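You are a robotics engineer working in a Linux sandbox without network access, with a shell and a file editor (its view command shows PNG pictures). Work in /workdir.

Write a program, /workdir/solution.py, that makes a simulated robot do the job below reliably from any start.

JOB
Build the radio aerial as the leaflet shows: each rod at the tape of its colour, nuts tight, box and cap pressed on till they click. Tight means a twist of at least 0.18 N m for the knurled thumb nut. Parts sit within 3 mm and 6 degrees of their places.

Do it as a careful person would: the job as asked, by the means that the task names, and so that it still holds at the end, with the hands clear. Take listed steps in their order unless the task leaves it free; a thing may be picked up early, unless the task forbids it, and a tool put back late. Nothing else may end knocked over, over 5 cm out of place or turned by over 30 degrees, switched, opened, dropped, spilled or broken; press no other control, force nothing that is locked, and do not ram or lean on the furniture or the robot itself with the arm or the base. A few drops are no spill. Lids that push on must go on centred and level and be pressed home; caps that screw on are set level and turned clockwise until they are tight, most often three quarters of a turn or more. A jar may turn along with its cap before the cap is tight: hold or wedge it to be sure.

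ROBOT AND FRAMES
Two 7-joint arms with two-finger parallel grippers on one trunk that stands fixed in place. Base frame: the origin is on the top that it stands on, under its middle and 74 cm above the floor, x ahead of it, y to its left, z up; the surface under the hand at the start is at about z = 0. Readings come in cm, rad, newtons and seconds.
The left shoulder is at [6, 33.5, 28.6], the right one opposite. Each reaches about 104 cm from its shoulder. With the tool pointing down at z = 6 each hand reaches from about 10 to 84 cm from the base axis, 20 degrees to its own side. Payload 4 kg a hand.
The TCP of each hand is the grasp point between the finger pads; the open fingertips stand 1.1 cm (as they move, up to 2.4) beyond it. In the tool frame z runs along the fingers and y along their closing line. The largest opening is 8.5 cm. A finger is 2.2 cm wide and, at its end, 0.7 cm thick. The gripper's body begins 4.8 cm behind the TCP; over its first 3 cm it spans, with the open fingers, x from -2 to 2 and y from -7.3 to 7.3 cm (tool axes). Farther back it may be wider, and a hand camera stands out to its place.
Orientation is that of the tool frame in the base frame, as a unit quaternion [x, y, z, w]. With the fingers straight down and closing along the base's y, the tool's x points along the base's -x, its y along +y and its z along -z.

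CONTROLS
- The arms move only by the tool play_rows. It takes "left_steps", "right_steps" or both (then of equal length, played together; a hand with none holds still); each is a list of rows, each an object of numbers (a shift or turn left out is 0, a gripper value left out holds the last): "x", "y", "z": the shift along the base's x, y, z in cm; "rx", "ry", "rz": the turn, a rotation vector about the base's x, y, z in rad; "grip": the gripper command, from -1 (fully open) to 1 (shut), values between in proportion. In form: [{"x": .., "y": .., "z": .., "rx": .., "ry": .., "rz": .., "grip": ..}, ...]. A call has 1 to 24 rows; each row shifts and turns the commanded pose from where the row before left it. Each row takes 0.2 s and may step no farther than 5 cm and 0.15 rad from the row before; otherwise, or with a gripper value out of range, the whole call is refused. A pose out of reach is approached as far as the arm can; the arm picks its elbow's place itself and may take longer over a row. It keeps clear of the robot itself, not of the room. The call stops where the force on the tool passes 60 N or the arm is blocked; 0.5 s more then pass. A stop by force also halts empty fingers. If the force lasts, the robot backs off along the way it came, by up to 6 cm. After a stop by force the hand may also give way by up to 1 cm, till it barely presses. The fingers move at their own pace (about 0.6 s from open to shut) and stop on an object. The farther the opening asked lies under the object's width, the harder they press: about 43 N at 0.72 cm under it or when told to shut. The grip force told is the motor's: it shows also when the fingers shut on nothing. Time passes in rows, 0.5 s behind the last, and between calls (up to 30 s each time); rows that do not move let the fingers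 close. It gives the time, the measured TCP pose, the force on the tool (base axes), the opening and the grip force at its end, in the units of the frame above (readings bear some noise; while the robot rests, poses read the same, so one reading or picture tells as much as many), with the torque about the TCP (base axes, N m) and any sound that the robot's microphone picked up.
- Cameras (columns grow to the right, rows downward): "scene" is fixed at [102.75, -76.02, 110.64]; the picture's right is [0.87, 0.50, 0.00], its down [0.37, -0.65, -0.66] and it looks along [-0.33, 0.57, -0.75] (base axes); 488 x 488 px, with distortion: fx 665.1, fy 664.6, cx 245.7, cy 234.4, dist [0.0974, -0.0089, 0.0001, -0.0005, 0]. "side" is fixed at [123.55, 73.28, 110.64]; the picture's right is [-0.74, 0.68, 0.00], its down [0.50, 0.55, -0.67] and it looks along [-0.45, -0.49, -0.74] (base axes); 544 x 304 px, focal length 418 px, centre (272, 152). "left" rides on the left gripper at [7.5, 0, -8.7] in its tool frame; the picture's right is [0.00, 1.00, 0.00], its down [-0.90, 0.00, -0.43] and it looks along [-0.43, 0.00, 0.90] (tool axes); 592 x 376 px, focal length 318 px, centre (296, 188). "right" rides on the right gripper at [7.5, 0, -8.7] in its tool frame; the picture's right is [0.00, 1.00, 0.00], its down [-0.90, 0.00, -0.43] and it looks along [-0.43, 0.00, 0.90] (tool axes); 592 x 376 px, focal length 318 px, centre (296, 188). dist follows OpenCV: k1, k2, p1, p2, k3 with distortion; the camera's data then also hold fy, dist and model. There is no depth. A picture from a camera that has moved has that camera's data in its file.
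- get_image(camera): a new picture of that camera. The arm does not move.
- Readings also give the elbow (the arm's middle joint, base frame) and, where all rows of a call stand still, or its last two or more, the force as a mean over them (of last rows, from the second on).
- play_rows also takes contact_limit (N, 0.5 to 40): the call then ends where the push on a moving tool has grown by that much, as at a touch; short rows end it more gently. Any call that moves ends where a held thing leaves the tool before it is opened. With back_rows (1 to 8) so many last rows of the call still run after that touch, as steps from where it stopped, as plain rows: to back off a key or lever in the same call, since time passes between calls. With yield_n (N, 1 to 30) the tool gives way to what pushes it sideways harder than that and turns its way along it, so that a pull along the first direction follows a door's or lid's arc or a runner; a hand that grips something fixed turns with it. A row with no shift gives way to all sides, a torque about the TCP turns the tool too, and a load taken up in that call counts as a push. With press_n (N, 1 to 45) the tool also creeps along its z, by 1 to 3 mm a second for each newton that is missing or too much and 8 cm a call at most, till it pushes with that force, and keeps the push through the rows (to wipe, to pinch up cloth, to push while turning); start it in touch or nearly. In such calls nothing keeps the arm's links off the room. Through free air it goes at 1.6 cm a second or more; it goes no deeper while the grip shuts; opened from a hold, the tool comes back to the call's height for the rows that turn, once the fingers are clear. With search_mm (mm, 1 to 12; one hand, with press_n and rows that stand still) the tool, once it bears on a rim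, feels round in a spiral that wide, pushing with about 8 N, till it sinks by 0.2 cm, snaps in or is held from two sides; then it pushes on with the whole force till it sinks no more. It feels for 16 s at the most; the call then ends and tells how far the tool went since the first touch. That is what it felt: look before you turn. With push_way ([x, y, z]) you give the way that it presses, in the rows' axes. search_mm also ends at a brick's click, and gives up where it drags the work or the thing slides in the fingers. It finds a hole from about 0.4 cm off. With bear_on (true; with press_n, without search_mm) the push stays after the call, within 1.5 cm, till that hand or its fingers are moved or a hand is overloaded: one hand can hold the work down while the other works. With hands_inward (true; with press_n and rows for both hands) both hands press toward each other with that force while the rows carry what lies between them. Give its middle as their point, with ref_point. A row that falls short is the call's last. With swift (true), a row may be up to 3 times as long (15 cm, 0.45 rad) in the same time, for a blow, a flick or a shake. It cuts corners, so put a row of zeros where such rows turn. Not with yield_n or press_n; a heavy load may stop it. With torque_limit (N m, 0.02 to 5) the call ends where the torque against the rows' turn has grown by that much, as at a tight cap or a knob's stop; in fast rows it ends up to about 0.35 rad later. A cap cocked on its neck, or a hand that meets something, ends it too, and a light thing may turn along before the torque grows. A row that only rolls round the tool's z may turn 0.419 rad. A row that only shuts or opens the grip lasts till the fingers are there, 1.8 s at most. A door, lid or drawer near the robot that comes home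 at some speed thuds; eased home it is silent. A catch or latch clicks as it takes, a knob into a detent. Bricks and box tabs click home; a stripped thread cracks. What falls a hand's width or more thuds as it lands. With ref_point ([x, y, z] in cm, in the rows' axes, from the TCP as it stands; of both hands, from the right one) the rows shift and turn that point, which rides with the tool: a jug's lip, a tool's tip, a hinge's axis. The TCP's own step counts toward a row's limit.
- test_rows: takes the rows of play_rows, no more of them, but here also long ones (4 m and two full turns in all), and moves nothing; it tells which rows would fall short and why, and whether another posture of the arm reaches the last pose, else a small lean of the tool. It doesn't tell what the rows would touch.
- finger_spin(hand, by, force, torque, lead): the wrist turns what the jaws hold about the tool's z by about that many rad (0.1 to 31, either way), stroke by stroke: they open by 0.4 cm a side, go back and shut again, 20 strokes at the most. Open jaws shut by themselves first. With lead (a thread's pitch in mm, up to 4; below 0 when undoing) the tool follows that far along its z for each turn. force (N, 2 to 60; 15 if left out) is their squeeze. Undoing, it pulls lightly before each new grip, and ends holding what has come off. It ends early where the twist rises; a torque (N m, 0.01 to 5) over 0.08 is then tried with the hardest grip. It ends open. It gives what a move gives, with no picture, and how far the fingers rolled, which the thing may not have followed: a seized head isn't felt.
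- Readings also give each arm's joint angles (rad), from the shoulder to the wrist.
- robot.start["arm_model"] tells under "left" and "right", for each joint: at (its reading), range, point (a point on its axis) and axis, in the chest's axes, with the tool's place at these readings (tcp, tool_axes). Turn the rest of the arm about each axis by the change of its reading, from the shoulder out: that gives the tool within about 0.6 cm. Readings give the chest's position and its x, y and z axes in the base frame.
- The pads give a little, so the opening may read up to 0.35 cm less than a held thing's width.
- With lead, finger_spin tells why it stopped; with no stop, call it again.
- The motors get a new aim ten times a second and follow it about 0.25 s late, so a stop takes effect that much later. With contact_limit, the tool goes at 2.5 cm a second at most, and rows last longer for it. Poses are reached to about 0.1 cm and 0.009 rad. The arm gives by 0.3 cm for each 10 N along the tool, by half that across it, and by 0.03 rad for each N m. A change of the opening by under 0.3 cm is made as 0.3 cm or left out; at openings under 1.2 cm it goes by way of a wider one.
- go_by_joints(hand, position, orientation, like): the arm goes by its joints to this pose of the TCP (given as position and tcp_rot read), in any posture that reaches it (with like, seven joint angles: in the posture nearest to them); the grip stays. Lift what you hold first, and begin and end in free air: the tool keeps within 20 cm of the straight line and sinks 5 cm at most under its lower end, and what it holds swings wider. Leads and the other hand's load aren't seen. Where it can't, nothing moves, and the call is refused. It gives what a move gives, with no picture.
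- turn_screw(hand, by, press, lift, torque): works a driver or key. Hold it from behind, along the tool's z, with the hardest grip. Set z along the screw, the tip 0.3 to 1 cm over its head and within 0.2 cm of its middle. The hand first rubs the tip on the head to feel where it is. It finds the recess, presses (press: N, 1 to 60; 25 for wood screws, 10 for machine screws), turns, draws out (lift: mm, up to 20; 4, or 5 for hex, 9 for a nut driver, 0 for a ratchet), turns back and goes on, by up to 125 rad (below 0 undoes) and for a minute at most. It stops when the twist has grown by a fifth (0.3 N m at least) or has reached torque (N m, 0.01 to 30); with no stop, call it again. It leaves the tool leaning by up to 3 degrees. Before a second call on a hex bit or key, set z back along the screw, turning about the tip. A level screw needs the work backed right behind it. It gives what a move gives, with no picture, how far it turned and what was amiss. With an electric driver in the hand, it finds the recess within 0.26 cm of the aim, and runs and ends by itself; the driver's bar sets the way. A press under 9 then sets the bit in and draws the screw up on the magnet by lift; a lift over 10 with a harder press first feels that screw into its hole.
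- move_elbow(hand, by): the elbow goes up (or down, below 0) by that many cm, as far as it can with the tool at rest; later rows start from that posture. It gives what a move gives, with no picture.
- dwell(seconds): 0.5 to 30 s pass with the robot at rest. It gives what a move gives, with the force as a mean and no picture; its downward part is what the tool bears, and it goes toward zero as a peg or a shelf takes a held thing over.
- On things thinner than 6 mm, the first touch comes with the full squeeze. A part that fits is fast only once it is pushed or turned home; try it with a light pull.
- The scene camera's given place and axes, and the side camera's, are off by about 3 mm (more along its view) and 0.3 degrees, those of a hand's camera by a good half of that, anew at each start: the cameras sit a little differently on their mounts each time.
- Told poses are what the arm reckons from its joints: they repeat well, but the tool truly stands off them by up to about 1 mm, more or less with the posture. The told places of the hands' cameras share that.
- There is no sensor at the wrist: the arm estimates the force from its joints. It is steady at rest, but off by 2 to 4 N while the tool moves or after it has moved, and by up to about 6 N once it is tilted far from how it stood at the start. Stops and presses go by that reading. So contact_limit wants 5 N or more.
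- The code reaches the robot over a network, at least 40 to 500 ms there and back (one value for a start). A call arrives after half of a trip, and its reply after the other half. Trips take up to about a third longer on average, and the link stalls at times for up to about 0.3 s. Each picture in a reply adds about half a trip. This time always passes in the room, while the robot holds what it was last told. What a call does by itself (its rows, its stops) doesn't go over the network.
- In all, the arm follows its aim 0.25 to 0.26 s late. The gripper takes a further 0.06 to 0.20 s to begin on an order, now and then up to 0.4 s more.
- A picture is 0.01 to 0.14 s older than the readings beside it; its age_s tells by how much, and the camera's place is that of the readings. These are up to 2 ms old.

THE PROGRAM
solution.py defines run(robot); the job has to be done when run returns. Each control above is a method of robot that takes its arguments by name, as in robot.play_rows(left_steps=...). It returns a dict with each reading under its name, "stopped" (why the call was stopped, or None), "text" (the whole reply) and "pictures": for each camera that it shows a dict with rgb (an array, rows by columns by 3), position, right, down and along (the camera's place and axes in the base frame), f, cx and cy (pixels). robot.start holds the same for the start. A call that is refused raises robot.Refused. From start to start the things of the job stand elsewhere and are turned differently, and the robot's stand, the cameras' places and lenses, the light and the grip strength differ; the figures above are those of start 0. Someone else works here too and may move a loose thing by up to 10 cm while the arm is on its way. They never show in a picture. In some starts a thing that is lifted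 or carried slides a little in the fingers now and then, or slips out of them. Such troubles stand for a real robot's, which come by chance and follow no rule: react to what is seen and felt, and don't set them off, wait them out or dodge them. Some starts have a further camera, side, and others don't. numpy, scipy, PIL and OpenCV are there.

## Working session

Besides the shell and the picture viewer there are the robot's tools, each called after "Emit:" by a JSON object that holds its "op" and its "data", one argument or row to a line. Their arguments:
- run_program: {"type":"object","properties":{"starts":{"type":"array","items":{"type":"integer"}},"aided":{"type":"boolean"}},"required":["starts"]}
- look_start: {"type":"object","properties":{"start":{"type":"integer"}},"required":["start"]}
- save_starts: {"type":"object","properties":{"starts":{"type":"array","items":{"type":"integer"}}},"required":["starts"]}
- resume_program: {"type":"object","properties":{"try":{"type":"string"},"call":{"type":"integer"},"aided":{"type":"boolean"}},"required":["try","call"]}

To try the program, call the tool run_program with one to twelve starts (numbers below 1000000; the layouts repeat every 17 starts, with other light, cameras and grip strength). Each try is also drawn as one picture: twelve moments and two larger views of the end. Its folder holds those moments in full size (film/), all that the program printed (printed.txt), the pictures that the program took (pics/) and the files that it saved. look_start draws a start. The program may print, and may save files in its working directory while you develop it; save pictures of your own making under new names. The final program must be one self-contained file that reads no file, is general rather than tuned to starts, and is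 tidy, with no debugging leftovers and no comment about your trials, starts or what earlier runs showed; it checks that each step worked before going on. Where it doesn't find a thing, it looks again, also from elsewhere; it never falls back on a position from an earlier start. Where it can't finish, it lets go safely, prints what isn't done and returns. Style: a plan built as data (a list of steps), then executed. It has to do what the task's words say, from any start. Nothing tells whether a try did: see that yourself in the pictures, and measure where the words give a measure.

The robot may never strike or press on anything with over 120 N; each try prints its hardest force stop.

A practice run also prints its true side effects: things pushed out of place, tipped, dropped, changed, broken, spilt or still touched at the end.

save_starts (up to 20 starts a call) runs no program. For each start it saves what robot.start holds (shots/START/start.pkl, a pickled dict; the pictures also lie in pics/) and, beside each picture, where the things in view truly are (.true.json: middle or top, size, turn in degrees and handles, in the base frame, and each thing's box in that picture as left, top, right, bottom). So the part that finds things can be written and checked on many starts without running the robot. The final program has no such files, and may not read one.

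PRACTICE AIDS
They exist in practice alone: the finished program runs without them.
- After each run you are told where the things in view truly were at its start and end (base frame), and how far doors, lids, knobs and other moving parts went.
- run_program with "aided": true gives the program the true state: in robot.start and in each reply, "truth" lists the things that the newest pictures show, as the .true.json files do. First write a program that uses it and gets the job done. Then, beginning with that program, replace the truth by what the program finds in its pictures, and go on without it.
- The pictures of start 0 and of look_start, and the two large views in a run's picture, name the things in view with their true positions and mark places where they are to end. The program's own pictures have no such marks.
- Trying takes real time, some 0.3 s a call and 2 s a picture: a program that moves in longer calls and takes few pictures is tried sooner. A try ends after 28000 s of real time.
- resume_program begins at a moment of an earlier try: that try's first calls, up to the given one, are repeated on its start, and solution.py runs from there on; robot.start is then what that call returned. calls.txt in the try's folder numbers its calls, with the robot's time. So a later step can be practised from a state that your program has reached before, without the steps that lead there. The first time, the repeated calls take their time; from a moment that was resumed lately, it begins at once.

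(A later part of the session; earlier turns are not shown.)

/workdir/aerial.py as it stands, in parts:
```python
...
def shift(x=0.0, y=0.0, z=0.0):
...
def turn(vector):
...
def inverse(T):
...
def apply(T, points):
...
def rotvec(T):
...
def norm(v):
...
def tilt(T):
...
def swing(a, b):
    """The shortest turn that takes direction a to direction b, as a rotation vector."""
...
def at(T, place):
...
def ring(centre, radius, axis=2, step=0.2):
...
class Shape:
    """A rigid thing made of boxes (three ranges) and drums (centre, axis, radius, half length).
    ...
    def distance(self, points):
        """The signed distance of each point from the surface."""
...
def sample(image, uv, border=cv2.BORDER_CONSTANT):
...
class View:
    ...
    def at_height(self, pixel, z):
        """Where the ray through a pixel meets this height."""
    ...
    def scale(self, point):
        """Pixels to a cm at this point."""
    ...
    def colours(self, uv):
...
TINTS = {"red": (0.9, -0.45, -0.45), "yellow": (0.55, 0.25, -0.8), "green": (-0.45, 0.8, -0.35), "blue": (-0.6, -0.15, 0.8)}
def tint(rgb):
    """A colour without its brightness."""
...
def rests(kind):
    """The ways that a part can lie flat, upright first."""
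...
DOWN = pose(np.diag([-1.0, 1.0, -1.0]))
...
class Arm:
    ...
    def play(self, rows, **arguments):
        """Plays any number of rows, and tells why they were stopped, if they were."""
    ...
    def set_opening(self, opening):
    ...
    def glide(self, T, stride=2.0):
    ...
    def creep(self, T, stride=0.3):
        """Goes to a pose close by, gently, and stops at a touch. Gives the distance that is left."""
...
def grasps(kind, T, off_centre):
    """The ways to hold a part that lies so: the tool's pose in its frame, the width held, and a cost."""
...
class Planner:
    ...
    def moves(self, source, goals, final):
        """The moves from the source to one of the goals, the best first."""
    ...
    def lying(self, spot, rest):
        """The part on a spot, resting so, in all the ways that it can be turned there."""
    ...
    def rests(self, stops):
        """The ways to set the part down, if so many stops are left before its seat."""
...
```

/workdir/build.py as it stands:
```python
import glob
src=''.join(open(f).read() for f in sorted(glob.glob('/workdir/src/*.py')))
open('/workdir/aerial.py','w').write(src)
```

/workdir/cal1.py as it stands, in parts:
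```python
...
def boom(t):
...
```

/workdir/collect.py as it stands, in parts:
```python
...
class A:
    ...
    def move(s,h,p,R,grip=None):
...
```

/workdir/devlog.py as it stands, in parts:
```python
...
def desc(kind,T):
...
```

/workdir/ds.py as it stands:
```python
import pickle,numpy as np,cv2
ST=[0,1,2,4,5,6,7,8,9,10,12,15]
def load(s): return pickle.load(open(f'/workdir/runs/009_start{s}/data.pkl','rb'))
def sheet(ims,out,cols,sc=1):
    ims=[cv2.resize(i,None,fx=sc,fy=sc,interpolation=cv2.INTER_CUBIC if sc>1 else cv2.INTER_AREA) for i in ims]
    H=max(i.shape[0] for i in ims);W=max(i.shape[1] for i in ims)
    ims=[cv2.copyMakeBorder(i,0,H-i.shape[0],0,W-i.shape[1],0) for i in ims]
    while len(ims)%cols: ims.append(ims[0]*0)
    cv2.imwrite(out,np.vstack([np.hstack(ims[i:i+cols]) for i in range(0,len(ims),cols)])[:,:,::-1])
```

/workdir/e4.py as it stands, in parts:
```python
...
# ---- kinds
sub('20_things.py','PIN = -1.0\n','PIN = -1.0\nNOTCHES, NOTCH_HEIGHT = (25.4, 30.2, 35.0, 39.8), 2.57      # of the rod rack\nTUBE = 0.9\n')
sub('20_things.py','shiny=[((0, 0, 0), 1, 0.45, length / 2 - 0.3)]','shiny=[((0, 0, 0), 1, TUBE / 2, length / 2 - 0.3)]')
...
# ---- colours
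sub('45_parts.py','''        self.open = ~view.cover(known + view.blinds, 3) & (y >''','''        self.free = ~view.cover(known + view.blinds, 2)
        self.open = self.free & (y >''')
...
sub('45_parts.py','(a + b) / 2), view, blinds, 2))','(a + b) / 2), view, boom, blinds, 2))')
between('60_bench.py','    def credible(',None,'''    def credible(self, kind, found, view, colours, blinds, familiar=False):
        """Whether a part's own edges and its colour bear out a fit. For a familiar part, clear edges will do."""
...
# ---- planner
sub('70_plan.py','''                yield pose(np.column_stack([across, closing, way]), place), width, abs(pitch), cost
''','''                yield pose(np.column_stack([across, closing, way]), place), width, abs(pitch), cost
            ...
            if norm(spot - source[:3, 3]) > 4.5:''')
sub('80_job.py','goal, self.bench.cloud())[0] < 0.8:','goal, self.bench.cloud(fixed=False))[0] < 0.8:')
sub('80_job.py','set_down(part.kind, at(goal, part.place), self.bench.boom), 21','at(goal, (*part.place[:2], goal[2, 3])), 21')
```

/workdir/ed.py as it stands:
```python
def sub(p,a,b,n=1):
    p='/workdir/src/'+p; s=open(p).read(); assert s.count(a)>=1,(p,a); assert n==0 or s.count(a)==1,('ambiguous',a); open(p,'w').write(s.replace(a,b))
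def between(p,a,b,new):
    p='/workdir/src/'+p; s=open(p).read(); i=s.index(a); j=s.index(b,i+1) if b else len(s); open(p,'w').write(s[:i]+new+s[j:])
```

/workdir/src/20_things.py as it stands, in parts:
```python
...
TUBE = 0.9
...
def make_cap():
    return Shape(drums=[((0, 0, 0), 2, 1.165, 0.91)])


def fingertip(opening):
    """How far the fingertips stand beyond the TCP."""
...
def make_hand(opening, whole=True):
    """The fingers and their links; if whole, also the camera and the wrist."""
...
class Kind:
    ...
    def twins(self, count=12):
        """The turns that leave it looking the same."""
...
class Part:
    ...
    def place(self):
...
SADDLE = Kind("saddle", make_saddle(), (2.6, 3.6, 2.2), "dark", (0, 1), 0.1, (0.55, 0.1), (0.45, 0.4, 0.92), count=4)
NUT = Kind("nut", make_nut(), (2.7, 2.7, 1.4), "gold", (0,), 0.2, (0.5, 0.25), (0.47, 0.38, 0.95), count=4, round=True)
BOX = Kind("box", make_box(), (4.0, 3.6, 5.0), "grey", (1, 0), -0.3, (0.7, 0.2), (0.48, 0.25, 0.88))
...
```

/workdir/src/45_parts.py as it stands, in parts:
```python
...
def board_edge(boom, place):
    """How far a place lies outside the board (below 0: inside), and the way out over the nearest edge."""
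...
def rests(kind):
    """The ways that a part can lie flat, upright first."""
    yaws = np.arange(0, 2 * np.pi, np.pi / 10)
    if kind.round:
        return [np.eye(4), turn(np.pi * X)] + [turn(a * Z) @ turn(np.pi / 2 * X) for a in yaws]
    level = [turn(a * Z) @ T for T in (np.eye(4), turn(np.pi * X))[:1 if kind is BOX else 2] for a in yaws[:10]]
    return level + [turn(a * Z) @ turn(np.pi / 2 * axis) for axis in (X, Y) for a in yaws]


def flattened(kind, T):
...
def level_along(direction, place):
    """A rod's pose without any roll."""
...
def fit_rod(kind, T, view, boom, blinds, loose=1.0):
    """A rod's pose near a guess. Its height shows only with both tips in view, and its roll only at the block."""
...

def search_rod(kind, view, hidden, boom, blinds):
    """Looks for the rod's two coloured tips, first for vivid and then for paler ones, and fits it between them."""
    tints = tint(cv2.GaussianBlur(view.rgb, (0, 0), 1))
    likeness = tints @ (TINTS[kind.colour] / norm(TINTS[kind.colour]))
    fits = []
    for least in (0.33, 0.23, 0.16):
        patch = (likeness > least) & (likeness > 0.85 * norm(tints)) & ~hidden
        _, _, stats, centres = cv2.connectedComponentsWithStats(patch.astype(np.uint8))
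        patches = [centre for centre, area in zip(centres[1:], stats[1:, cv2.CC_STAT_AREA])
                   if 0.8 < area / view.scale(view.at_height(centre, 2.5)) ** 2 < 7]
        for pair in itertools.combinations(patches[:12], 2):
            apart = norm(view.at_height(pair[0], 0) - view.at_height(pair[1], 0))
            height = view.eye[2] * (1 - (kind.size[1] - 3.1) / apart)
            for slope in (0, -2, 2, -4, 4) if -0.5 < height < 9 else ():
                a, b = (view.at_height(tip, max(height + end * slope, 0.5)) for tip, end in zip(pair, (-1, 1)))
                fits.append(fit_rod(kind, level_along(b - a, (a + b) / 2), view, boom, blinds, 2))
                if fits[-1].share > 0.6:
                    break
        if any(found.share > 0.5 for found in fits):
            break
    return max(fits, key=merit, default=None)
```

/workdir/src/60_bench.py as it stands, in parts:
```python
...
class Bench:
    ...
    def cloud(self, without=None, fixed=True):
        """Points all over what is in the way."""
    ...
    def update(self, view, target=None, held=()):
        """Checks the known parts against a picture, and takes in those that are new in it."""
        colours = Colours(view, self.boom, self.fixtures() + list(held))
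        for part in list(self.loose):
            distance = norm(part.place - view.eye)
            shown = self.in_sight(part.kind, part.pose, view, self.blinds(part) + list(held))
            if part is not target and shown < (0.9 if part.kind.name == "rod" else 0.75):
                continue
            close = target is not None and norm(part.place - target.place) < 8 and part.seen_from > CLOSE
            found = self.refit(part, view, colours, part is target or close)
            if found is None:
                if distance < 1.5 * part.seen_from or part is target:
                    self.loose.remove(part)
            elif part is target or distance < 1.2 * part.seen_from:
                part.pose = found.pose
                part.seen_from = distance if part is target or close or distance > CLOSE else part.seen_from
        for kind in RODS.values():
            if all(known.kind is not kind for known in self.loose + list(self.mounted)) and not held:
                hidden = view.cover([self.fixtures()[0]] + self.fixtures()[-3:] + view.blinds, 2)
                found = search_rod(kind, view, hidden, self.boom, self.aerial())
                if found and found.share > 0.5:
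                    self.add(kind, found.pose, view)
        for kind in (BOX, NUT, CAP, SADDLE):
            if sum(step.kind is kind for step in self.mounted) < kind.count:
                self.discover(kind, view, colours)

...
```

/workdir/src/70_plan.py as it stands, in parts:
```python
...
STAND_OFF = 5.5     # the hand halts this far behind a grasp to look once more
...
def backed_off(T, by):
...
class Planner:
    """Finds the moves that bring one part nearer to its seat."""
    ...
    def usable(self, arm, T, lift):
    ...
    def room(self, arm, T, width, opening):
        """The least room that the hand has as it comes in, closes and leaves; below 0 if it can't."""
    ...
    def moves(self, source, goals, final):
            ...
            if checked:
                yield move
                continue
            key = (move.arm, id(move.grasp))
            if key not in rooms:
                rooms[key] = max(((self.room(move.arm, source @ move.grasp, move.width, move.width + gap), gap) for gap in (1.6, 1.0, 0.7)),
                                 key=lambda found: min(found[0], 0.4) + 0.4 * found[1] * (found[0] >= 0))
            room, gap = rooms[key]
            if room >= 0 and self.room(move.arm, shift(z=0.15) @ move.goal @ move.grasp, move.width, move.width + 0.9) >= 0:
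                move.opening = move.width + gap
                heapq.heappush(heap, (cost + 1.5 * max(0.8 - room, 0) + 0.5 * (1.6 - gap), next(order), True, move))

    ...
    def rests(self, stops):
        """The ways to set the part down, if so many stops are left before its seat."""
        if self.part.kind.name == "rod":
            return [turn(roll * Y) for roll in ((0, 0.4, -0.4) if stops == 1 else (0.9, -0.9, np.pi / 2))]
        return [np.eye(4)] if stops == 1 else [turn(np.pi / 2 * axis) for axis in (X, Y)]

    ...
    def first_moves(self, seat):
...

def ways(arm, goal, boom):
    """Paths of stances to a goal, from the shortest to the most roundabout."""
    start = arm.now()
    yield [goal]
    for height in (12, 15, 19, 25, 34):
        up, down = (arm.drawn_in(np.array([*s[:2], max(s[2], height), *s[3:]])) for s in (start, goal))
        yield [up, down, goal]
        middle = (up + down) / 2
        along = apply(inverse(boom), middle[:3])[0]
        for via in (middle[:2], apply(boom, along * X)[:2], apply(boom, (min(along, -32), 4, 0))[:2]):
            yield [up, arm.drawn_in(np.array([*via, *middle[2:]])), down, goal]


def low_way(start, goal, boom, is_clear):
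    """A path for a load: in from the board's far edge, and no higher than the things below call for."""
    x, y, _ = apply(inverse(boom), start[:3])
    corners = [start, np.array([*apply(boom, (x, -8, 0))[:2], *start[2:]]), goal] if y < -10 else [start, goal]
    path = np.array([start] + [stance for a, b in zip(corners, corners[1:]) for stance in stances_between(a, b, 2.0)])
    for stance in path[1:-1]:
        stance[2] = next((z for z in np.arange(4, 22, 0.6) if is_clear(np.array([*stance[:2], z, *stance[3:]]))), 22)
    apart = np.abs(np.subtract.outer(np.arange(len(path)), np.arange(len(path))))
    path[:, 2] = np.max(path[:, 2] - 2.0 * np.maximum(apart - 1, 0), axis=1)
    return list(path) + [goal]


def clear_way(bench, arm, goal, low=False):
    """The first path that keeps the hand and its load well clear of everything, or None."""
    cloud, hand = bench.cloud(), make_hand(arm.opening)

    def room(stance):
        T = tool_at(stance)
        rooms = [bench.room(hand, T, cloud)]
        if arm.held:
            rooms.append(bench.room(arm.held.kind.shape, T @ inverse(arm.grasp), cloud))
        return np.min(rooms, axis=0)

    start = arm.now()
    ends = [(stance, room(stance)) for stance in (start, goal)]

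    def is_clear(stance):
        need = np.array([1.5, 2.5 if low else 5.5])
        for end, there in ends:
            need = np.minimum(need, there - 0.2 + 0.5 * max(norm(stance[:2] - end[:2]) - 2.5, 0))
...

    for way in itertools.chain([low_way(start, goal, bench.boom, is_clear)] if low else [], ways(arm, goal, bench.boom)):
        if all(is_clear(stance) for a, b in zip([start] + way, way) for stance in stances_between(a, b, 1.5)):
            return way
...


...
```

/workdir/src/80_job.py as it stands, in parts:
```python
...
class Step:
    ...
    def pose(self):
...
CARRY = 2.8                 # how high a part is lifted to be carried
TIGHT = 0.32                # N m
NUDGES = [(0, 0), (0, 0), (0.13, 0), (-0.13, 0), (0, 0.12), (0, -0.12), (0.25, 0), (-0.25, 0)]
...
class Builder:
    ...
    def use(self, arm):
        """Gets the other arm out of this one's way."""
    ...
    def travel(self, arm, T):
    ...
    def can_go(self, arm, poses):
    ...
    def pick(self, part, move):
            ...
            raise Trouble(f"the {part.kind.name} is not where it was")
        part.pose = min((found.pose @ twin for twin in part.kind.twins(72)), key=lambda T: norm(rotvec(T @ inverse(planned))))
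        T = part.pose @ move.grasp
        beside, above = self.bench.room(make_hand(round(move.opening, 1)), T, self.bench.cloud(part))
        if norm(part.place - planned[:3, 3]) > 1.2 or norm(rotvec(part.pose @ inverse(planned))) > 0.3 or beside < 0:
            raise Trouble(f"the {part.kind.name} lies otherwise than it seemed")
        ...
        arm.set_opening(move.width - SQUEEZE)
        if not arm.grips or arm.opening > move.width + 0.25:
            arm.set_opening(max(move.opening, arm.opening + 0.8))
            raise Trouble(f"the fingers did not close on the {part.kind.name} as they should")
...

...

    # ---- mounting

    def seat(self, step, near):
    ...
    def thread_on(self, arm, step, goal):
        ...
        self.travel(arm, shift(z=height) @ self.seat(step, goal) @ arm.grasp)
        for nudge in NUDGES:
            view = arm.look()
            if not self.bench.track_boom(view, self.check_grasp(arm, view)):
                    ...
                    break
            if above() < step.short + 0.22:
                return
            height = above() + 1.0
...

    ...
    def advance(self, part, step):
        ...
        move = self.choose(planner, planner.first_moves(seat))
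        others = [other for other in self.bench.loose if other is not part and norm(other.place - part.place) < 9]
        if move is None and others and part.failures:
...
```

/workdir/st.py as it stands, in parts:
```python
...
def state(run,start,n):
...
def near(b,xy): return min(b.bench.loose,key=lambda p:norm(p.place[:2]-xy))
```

```bash
cd /workdir && cat > e.py <<'EOF'
from ed import *
between('45_parts.py','def search_rod(',None,'''def tube_between(view, a, b, hidden):
    """Whether a bright, colourless streak runs from one pixel to the other."""
    across = (b - a)[::-1] * (1, -1) / norm(b - a) * view.scale(view.at_height((a + b) / 2, 2.5))
    shares = np.concatenate([np.linspace(0.1, 0.38, 10), np.linspace(0.62, 0.9, 10)])[:, None, None]
    uv = a + shares * (b - a) + np.array([-0.95, -0.3, -0.15, 0, 0.15, 0.3, 0.95])[:, None] * across
    rgb, shown = view.colours(uv) + 12, sample(hidden.astype(np.uint8), uv)[:, 3] == 0
    streak = (rgb[:, 1:-1].mean(-1).max(1) > 1.15 * rgb[:, [0, -1]].mean((1, 2))) & (norm(tint(rgb[:, 1:-1].mean(1))) < 0.2)
    return streak[shown].sum() > 0.65 * max(shown.sum(), 12)


def search_rod(kind, view, hidden, boom, blinds):
    """Looks for the rod's two coloured tips, first for vivid and then for paler ones, and fits it between them."""
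    tints = tint(cv2.GaussianBlur(view.rgb, (0, 0), 1))
    likeness = tints @ (TINTS[kind.colour] / norm(TINTS[kind.colour]))
    fits = []
    for least in (0.33, 0.23, 0.16):
        patch = (likeness > least) & (likeness > 0.85 * norm(tints)) & ~hidden
        _, _, stats, centres = cv2.connectedComponentsWithStats(patch.astype(np.uint8))
        patches = [centre for centre, area in zip(centres[1:], stats[1:, cv2.CC_STAT_AREA])
                   if 0.8 < area / view.scale(view.at_height(centre, 2.5)) ** 2 < 7]
        for pair in itertools.combinations(patches, 2):
            apart = norm(view.at_height(pair[0], 0) - view.at_height(pair[1], 0))
            height = view.eye[2] * (1 - (kind.size[1] - 3.1) / apart)
            if -0.5 < height < 9 and tube_between(view, *pair, hidden):
                for slope in (0, -2, 2, -4, 4):
                    a, b = (view.at_height(tip, max(height + end * slope, 0.5)) for tip, end in zip(pair, (-1, 1)))
                    fits.append(fit_rod(kind, level_along(b - a, (a + b) / 2), view, boom, blinds, 2))
                    if fits[-1].share > 0.7:
                        return fits[-1]
    return max(fits, key=merit, default=None)
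''')
sub('60_bench.py','if found and found.share > 0.5:','if found and found.share > 0.48:')
sub('45_parts.py','''    level = [turn(a * Z) @ T for T in (np.eye(4), turn(np.pi * X))[:1 if kind is BOX else 2] for a in yaws[:10]]
    return level + [turn(a * Z) @ turn(np.pi / 2 * axis) for axis in (X, Y) for a in yaws]
''','''    level = [turn(a * Z) @ T for T in (np.eye(4), turn(np.pi * X))[:1 if kind is BOX else 2] for a in yaws[:10]]
    tilts = (np.pi / 2, 2.2) if kind is BOX else (np.pi / 2,)       # the box may also lean on its socket
    return level + [turn(a * Z) @ turn(b * axis) for axis in (X, Y) for b in tilts for a in yaws]
''')
sub('20_things.py','''    return Shape(drums=[((0, 0, 0), 2, 1.165, 0.91)])''','''    return Shape(drums=[((0, 0, 0), 2, 1.165, 0.91)], marks=[ring((0, 0, -0.91), 0.78)])''')
sub('20_things.py','0.2, (0.5, 0.25), (0.47','0.2, (0.5, 0.25, 0.0), (0.47')
sub('70_plan.py','((0, 0.4, -0.4) if stops == 1 else (0.9, -0.9, np.pi / 2))','((0.2, -0.2) if stops == 1 else (0.79, -0.79, 1.31, -1.31))')
between('70_plan.py','def low_way(','    path = np.array(','''def low_way(start, goal, boom, is_clear, lane):
    """A path for a load: in from the board's far edge, beside the boom if it is to take a lane, and as low as may be."""
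    (x, y, _), (x_goal, _, _) = apply(inverse(boom), [start[:3], goal[:3]])
    vias = [(x, -8)] if y < -10 else []
    enter, leave = np.clip([x, x_goal], -25, 25)
    if lane and abs(enter - leave) > 6:
        side = 7.5 if y > -2 or x < -27 else -7.5
        vias += [(enter, side), (leave, side)]
    places = np.array([start[:2]] + [apply(boom, (*via, 0))[:2] for via in vias] + [goal[:2]])
    covered = np.cumsum(norm(np.diff(places, axis=0, prepend=places[:1])) + 1e-6)
    corners = [np.array([*place, *(start + (goal - start) * share)[2:]]) for place, share in zip(places, covered / covered[-1])]
''')
sub('70_plan.py','''    for way in itertools.chain([low_way(start, goal, bench.boom, is_clear)] if low else [], ways(arm, goal, bench.boom)):
''','''    lanes = () if not low else (False,) if arm.held.kind.name == "rod" else (True, False)
    for way in itertools.chain((low_way(start, goal, bench.boom, is_clear, lane) for lane in lanes), ways(arm, goal, bench.boom)):
''')
sub('70_plan.py','''

def ways(arm, goal, boom):''','''
    def slides(self):
        """Level shifts that take the part out into the open without its meeting anything, the best first."""
        part, low = self.part, self.cloud[self.cloud[:, 2] < 12, :2]
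        least = min(self.bench.room(part.kind.shape, part.pose, self.cloud)[0], 0.3) - 0.1
        found = []
        for a in np.arange(16) * np.pi / 8:
            for far in range(1, 11):
                slide = far * np.array([np.cos(a), np.sin(a), 0])
                outside = board_edge(self.bench.boom, part.place + slide)[0]
                if (self.bench.room(part.kind.shape, shift(*slide) @ part.pose, self.cloud)[0] < least
                        or (outside < 0) != (board_edge(self.bench.boom, part.place)[0] < 0)):
                    break
                if far > 2:
                    found.append((0.15 * far + max(outside + 5, 0) - min(norm(low - (part.place + slide)[:2]).min(), 6.5), slide))
        return [slide for _, slide in sorted(found, key=lambda entry: entry[0])]

    def drags(self):
        """Ways to lay the shut fingertips on the part and draw it out: the arm, the tool's pose and the shift."""
        skin, hand = apply(self.part.pose, self.part.kind.shape.skin), make_hand(0.0)
        touches = []
        for yaw, pitch, (x, y) in itertools.product(np.arange(12) * np.pi / 6, (0, 0.35, -0.35, 0.7, -0.7),
                                                    ((0, 0), (0.7, 0), (-0.7, 0), (0, 0.7), (0, -0.7))):
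            T = turn(yaw * Z) @ turn(pitch * Y) @ DOWN
            lowest = apply(T, (-1.1 * np.sign(np.round(T[2, 0], 3)), 0, fingertip(0)))
            T = at(T, np.array([*self.part.place[:2] + (x, y), skin[:, 2].max()]) - lowest)
            T = next((U for U in (shift(z=-z) @ T for z in np.arange(0, 1.5, 0.1)) if hand.distance(apply(inverse(U), skin)).min() < 0.1), None)
            if T is not None and (room := self.room_to_drag(T)) > 0.15:
                touches.append((abs(pitch) + np.hypot(x, y) - min(room, 0.8), T))
        for slide in self.slides()[:30:3]:
            for _, T in sorted(touches, key=lambda entry: entry[0])[:40]:
                if all(self.room_to_drag(shift(*(share * slide)) @ T) > 0.15 for share in (0.25, 0.5, 0.75, 1)):
                    for arm in sorted(self.arms, key=lambda arm: arm is not self.active):
                        if self.usable(arm, T, 0) and self.usable(arm, shift(*slide) @ T, 0):
                            yield arm, T, slide

    def room_to_drag(self, T):
        return min(self.bench.room(make_hand(0.0), U, self.cloud)[0] for U in (shift(z=-0.4) @ T, backed_off(T, 2), backed_off(T, STAND_OFF)))


def ways(arm, goal, boom):''')
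sub('80_job.py','''        part.pose = min((found.pose @ twin for twin in part.kind.twins(72)), key=lambda T: norm(rotvec(T @ inverse(planned))))
''','''        part.pose = min((found.pose @ twin for twin in part.kind.twins(72)), key=lambda T: norm(rotvec(T @ inverse(planned))))
        if move.width == TUBE:      # from here, the rod's roll shows less well than it did
            part.pose = at(turn(swing(planned[:3, 1], part.pose[:3, 1] * np.sign(planned[:3, 1] @ part.pose[:3, 1]))) @ planned, part.place)
''')
sub('80_job.py','''        if not arm.grips or arm.opening > move.width + 0.25:
            arm.set_opening(max(move.opening, arm.opening + 0.8))''','''        if not arm.grips or abs(arm.opening - move.width) > 0.25:
            arm.set_opening(max(move.opening, arm.opening + 0.8))''')
sub('80_job.py','''        for nudge in NUDGES:
''','''        for attempt, nudge in enumerate(NUDGES):
''')
sub('80_job.py','''            if above() < step.short + 0.22:
''','''            if above() < step.short + (0.22 if attempt < 2 else min(0.7, (step.rise - step.short) / 2)):     # it may have slid in the fingers
''')
sub('80_job.py','''    # ---- mounting
''','''    def drag(self, planner):
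        """Draws a hemmed-in part out with the fingertips. Tells whether there was a way to."""
        for arm, T, slide in itertools.islice(planner.drags(), planner.part.failures % 3, 12):
            self.use(arm)
            arm.set_opening(0)
            if self.can_go(arm, [backed_off(T, STAND_OFF), T, shift(*slide) @ T]):
                self.travel(arm, backed_off(T, STAND_OFF))
                arm.creep(backed_off(T, 0.5), 0.45)
                if arm.creep(shift(z=-0.8) @ T, 0.15) > 0.15:
                    steps = round(norm(slide) / 0.35)
                    arm.play([{"x": float(slide[0] / steps), "y": float(slide[1] / steps)}] * steps, press_n=DRAG, push_way=[0, 0, -1])
                    planner.part.pose = shift(*slide) @ planner.part.pose
                arm.glide(backed_off(shift(z=0.5) @ arm.tool, 4.5))
                return True
        return False

    # ---- mounting
''')
sub('80_job.py','''TIGHT = 0.32 ''','''DRAG = 8.0                  # N
TIGHT = 0.32 ''')
sub('80_job.py','''        others = [other''','''        if move is None and part.failures and part.kind.name != "rod" and self.drag(planner):
            return
        others = [other''')
EOF
python3 e.py && python3 build.py && cat > w2.py <<'EOF'
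from st import *
for run,s,n,xy in ((19,44,161,(54,-0.2)),(19,45,416,(52,-5.7)),(19,42,413,(61.3,-7.2))):
    b,arm,view=state(run,s,n); p=near(b,xy); print(desc(p.kind,p.pose))
    pl=Planner(b.bench,b.arms,b.active,p); t=time.time()
    for a,T,sl in itertools.islice(pl.drags(),3): print('  drag',a.name,T[:3,3],np.degrees(tilt(T@DOWN)).round(),sl)
    print(time.time()-t); t=time.time()
    step=[k for k in b.plan if k not in b.bench.mounted][0]
    for m in itertools.islice(pl.first_moves(shift(z=step.short)@b.bench.boom@step.pose),2): print('  move',m.arm.name,m.final,m.goal[:3,3],np.degrees([tilt(p.pose@m.grasp@DOWN),tilt(m.goal@m.grasp@DOWN)]))
    print(time.time()-t)
EOF
python3 w2.py; grep -h -A8 "width 0.9" runs/019*/log.txt | grep " w 0\.[5-9]\| w 1\.[0-2]" | grep -v "g 0\." | sed 's/.* w /w /; s/q7.*//' | sort | uniq -c | head
```

```text
saddle [54.029 -0.268  2.197] yaw -61 tilt 90  (err [ 0.029 -0.068 -0.003] true yaw 52.0 tilt 90)
  drag right [54.029 -0.268  5.917] 0.0 [-4.619  1.913  0.   ]
  drag left [54.029 -0.268  5.917] 0.0 [-4.619  1.913  0.   ]
  drag right [54.029 -0.268  5.917] 0.0 [-4.619  1.913  0.   ]
1.3593244552612305
8.07287049293518
box [51.903 -5.717  2.996] yaw -83 tilt 123  (err [-0.097 -0.017 -0.004] true yaw 98.0 tilt 123)
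  drag right [51.903 -5.717  8.31 ] 0.0 [-2.121  2.121  0.   ]
  drag left [51.903 -5.717  8.31 ] 0.0 [-2.121  2.121  0.   ]
  drag right [51.903 -5.717  8.31 ] 0.0 [-2.121  2.121  0.   ]
1.9001505374908447
4.538636922836304
nut [61.417 -7.24   1.575] yaw -9 tilt 180  (err [ 0.117 -0.14  -0.025] true yaw 109.0 tilt 180)
  drag left [61.417 -7.24   4.699] 0.0 [-1.148 -2.772  0.   ]
  drag right [61.417 -7.24   4.699] 0.0 [-1.148 -2.772  0.   ]
  drag left [61.417 -7.24   4.699] 0.0 [-1.148 -2.772  0.   ]
1.0632884502410889
12.304694175720215
      1 w 0.86 g 32.5 
      1 w 0.86 g 33.2 
      1 w 0.88 g 29.3 
      1 w 0.88 g 29.6 
      1 w 0.94 g 31.8 
      1 w 0.94 g 31.9 
      1 w 0.94 g 32.9 
      1 w 0.96 g 17.2 
      1 w 0.96 g 17.3 
      1 w 0.96 g 18.0 
```

```bash
cd /workdir && cat > w3.py <<'EOF'
from st import *
b,arm,view=state(19,42,413); p=near(b,(61.3,-7.2)); pl=Planner(b.bench,b.arms,b.active,p)
step=[k for k in b.plan if k not in b.bench.mounted][0]; seat=shift(z=step.short)@b.bench.boom@step.pose
def feas(T):
    out=set()
    for g,w,pitch,c in grasps(NUT,T,True):
        P=T@g; be,ab=b.bench.room(make_hand(w),P,np.zeros((0,3)))
        if ab>=0.18: out.add((round(np.degrees(tilt(P@DOWN))),round(c,2)))
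    return sorted(out)
print(p.pose[2,3],feas(p.pose))
spots=pl.spots(p.pose,seat,3); print(spots)
side=pl.lying(spots[0],pl.rests(2)[0])[0]; print(side[2,3],feas(side))
up=pl.lying(spots[0],np.eye(4))[0]; print(up[2,3],feas(up))
print(len(list(itertools.islice(pl.moves(p.pose,pl.lying(spots[0],pl.rests(2)[0]),False),5))))
print([len(list(itertools.islice(pl.moves(s,pl.lying(spots[0],np.eye(4)),False),5))) for s in pl.lying(spots[0],pl.rests(2)[0])])
EOF
python3 w3.py
```

```text
1.575089640825438 [(0, 0.2), (0, 0.4), (0, 0.75), (0, 0.95), (15, 0.4), (15, 0.95), (30, 0.95)]
[array([ 56.063, -13.003,   0.898]), array([ 50.066, -10.994,   0.896]), array([60.069, -9.008,  0.9  ])]
2.2090970752527435 [(0, 0.0), (0, 0.2), (0, 0.4), (0, 0.55), (0, 0.75), (0, 0.95), (15, 0.0), (15, 0.2), (15, 0.4), (15, 0.55), (15, 0.75), (15, 0.95), (30, 0.0), (30, 0.2), (30, 0.4), (30, 0.55), (30, 0.75), (30, 0.95), (33, 0.95), (45, 0.2), (45, 0.4), (45, 0.55), (45, 0.75), (45, 0.95), (60, 0.2), (60, 0.4), (60, 0.55), (60, 0.75), (60, 0.95)]
1.600251085439106 [(0, 0.0), (0, 0.2), (0, 0.4), (0, 0.55), (0, 0.75), (0, 0.95), (15, 0.2), (15, 0.4), (15, 0.55), (15, 0.75), (15, 0.95), (30, 0.4), (30, 0.55), (30, 0.75), (30, 0.95), (45, 0.75), (45, 0.95), (60, 0.75), (60, 0.95)]
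0
[0, 0, 2, 0, 4, 0, 5, 5, 2, 2, 5, 0]
```

```bash
cd /workdir && cat > e.py <<'EOF'
from ed import *
sub('70_plan.py','''            if room >= 0 and self.room(move.arm, shift(z=0.15) @ move.goal @ move.grasp, move.width, move.width + 0.9) >= 0:''',
'''            put = shift(z=0.15 if final else 0.35) @ move.goal @ move.grasp
            if room >= 0 and self.room(move.arm, put, move.width, move.width + 0.9) >= 0:''')
sub('70_plan.py','''                if far > 2:
                    found.append((0.15 * far + max(outside + 5, 0) - min(norm(low - (part.place + slide)[:2]).min(), 6.5), slide))
''','''                if far > 1 and open_by(part.place + slide) > open_by(part.place) + 0.7:
                    found.append((0.15 * far + max(outside + 5, 0) - open_by(part.place + slide), slide))
''')
sub('70_plan.py','''        found = []
        for a in np.arange(16)''','''        open_by = lambda place: min(norm(low - place[:2]).min(), 7)
        found = []
        for a in np.arange(16)''')
EOF
python3 e.py && python3 build.py && python3 w2.py
```

```text
saddle [54.029 -0.268  2.197] yaw -61 tilt 90  (err [ 0.029 -0.068 -0.003] true yaw 52.0 tilt 90)
  drag right [54.029 -0.268  5.917] 0.0 [-4.619  1.913  0.   ]
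  drag left [54.029 -0.268  5.917] 0.0 [-4.619  1.913  0.   ]
  drag right [54.029 -0.268  5.917] 0.0 [-4.619  1.913  0.   ]
1.316194772720337
7.5976691246032715
box [51.903 -5.717  2.996] yaw -83 tilt 123  (err [-0.097 -0.017 -0.004] true yaw 98.0 tilt 123)
  drag right [51.903 -5.717  8.31 ] 0.0 [-2.121  2.121  0.   ]
  drag left [51.903 -5.717  8.31 ] 0.0 [-2.121  2.121  0.   ]
  drag right [51.903 -5.717  8.31 ] 0.0 [-2.121  2.121  0.   ]
1.7877769470214844
4.364856243133545
nut [61.417 -7.24   1.575] yaw -9 tilt 180  (err [ 0.117 -0.14  -0.025] true yaw 109.0 tilt 180)
  drag left [61.417 -7.24   4.699] 0.0 [-0. -3.  0.]
  drag right [61.417 -7.24   4.699] 0.0 [-0. -3.  0.]
  drag left [61.417 -7.24   4.699] 0.0 [-0. -3.  0.]
1.0179455280303955
  move right False [ 50.066 -10.994   2.209] [29.996 60.016]
13.747155904769897
```

```bash
cd /workdir && python3 build.py && wc -l aerial.py src/*.py && cat mk && cat mock.py | head -60 && ls runs | tail -8
```

```text
  1945 aerial.py
   203 src/10_geometry.py
   146 src/20_things.py
   185 src/30_fit.py
    73 src/40_find.py
   242 src/45_parts.py
   195 src/50_arm.py
   144 src/60_bench.py
   292 src/70_plan.py
   465 src/80_job.py
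  3890 total
#!/bin/bash
# mk 'args of devlog.run' [extra module]
cat > /workdir/solution.py <<EOT
import os,sys
os.environ["OMP_NUM_THREADS"]=os.environ["OPENBLAS_NUM_THREADS"]="1"
sys.path.insert(0,"/workdir")
import devlog
${2:+import $2}
def run(robot): devlog.run(robot${1:+,$1})
EOT
"""Kinematic dry run of the planner on the layouts' true places."""
import sys,time,pickle,collections
import aerial as A
from aerial import *
import truth as truthmod
from vt import leafT
np.set_printoptions(precision=1,suppress=True,linewidth=170)
class Refused(Exception): pass
class Mock:
    Refused=Refused
    def __init__(s,n):
        s.start=pickle.load(open(f'/workdir/shots/{n}/start.pkl','rb')); s.r={k:v for k,v in s.start.items() if k!='pictures'}; s.t=0; s.width=0; s.calls=0; s.was=False
        s.T={h:pose(Rotation.from_quat(s.r[h+'_tcp_rot']).as_matrix(),s.r[h+'_position']) for h in('left','right')}
    def reply(s,**k):
        s.calls+=1; s.t+=0.8
        for h,T in s.T.items(): s.r[h+'_position']=list(T[:3,3]); s.r[h+'_tcp_rot']=list(Rotation.from_matrix(T[:3,:3]).as_quat())
        return {**s.r,'stopped':None,'text':'','heard':'snap',**k}
    def play_rows(s,left_steps=None,right_steps=None,**k):
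        h='left' if left_steps else 'right'
        for r in left_steps or right_steps:
            w=np.array([r.get(k,0) for k in('rx','ry','rz')]); d=np.array([r.get(k,0) for k in 'xyz'])
            assert norm(w)<0.15 and norm(d)<5,(w,d)
            s.T[h]=at(turn(w)@s.T[h],s.T[h][:3,3]+d); s.t+=0.2
            q=list(s.r[h+'_joint angles']); q[6]+=w@s.T[h][:3,2]*(1 if h=="left" else -1); s.r[h+'_joint angles']=q
            if 'grip' in r:
                o=(1-r['grip'])*4.25; hold=s.width and o<s.width
                s.r[h+'_gripper_width']=s.width if hold else o; s.r[h+'_gripper_force']=25 if hold else 0
                if not hold and s.was: s.width=0
                s.was=bool(hold)
        return s.reply()
    def go_by_joints(s,hand,position,orientation,like):
        s.T[hand]=pose(Rotation.from_quat(orientation).as_matrix(),position); s.r[hand+'_joint angles']=list(like); return s.reply()
    def test_rows(s,**k): return {'text':'ok'}
    def finger_spin(s,**k): return s.reply(stopped='twist')
def layout(n):
    th=truthmod.things(n)
    try:
        import ds
        for l in ds.load(n)['log']:
            for t in l['truth']:
                if not any(o['name']==t['name'] and norm(np.subtract(o['centre'],t['centre']))<1 for o in th): th.append(t)
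    except FileNotFoundError: pass
    return th
def bench_of(n,alt=0):
    th=layout(n)
    b=[t for t in th if 'boom' in t['name']][0]
    B=shift(*b['centre'][:2])@turn(Z*np.radians(b['yaw']))
    try: L=leafT(n)
    except Exception: L=B@shift(0,17,0)
    bench=Bench(B,L)
    for t in th:
        kind=SADDLE if 'saddle' in t['name'] else NUT if 'nut' in t['name'] else BOX if 'box' in t['name'] else CAP if 'cap' in t['name'] else None
        if kind is None: continue
        T=turn(Z*np.radians(t['yaw'])); h=t['foot_top_z'][1]-t['foot_top_z'][0]
        if t['tilt']>50:
            ax=X if abs(h-kind.size[1])<abs(h-kind.size[0]) else Y
            T=T@turn(ax*np.radians(t['tilt'])*(1 if alt==0 else -1))
        elif t['tilt']>3:
            T=turn(np.cross(Z,board_edge(B,np.array(t['centre']))[1])*np.radians(t['tilt']))@T
        bench.loose.append(Part(kind,set_down(kind,at(T,t['centre']),B),20))
017_start38
018_start38
019_start40
019_start41
019_start42
019_start43
019_start44
019_start45
```

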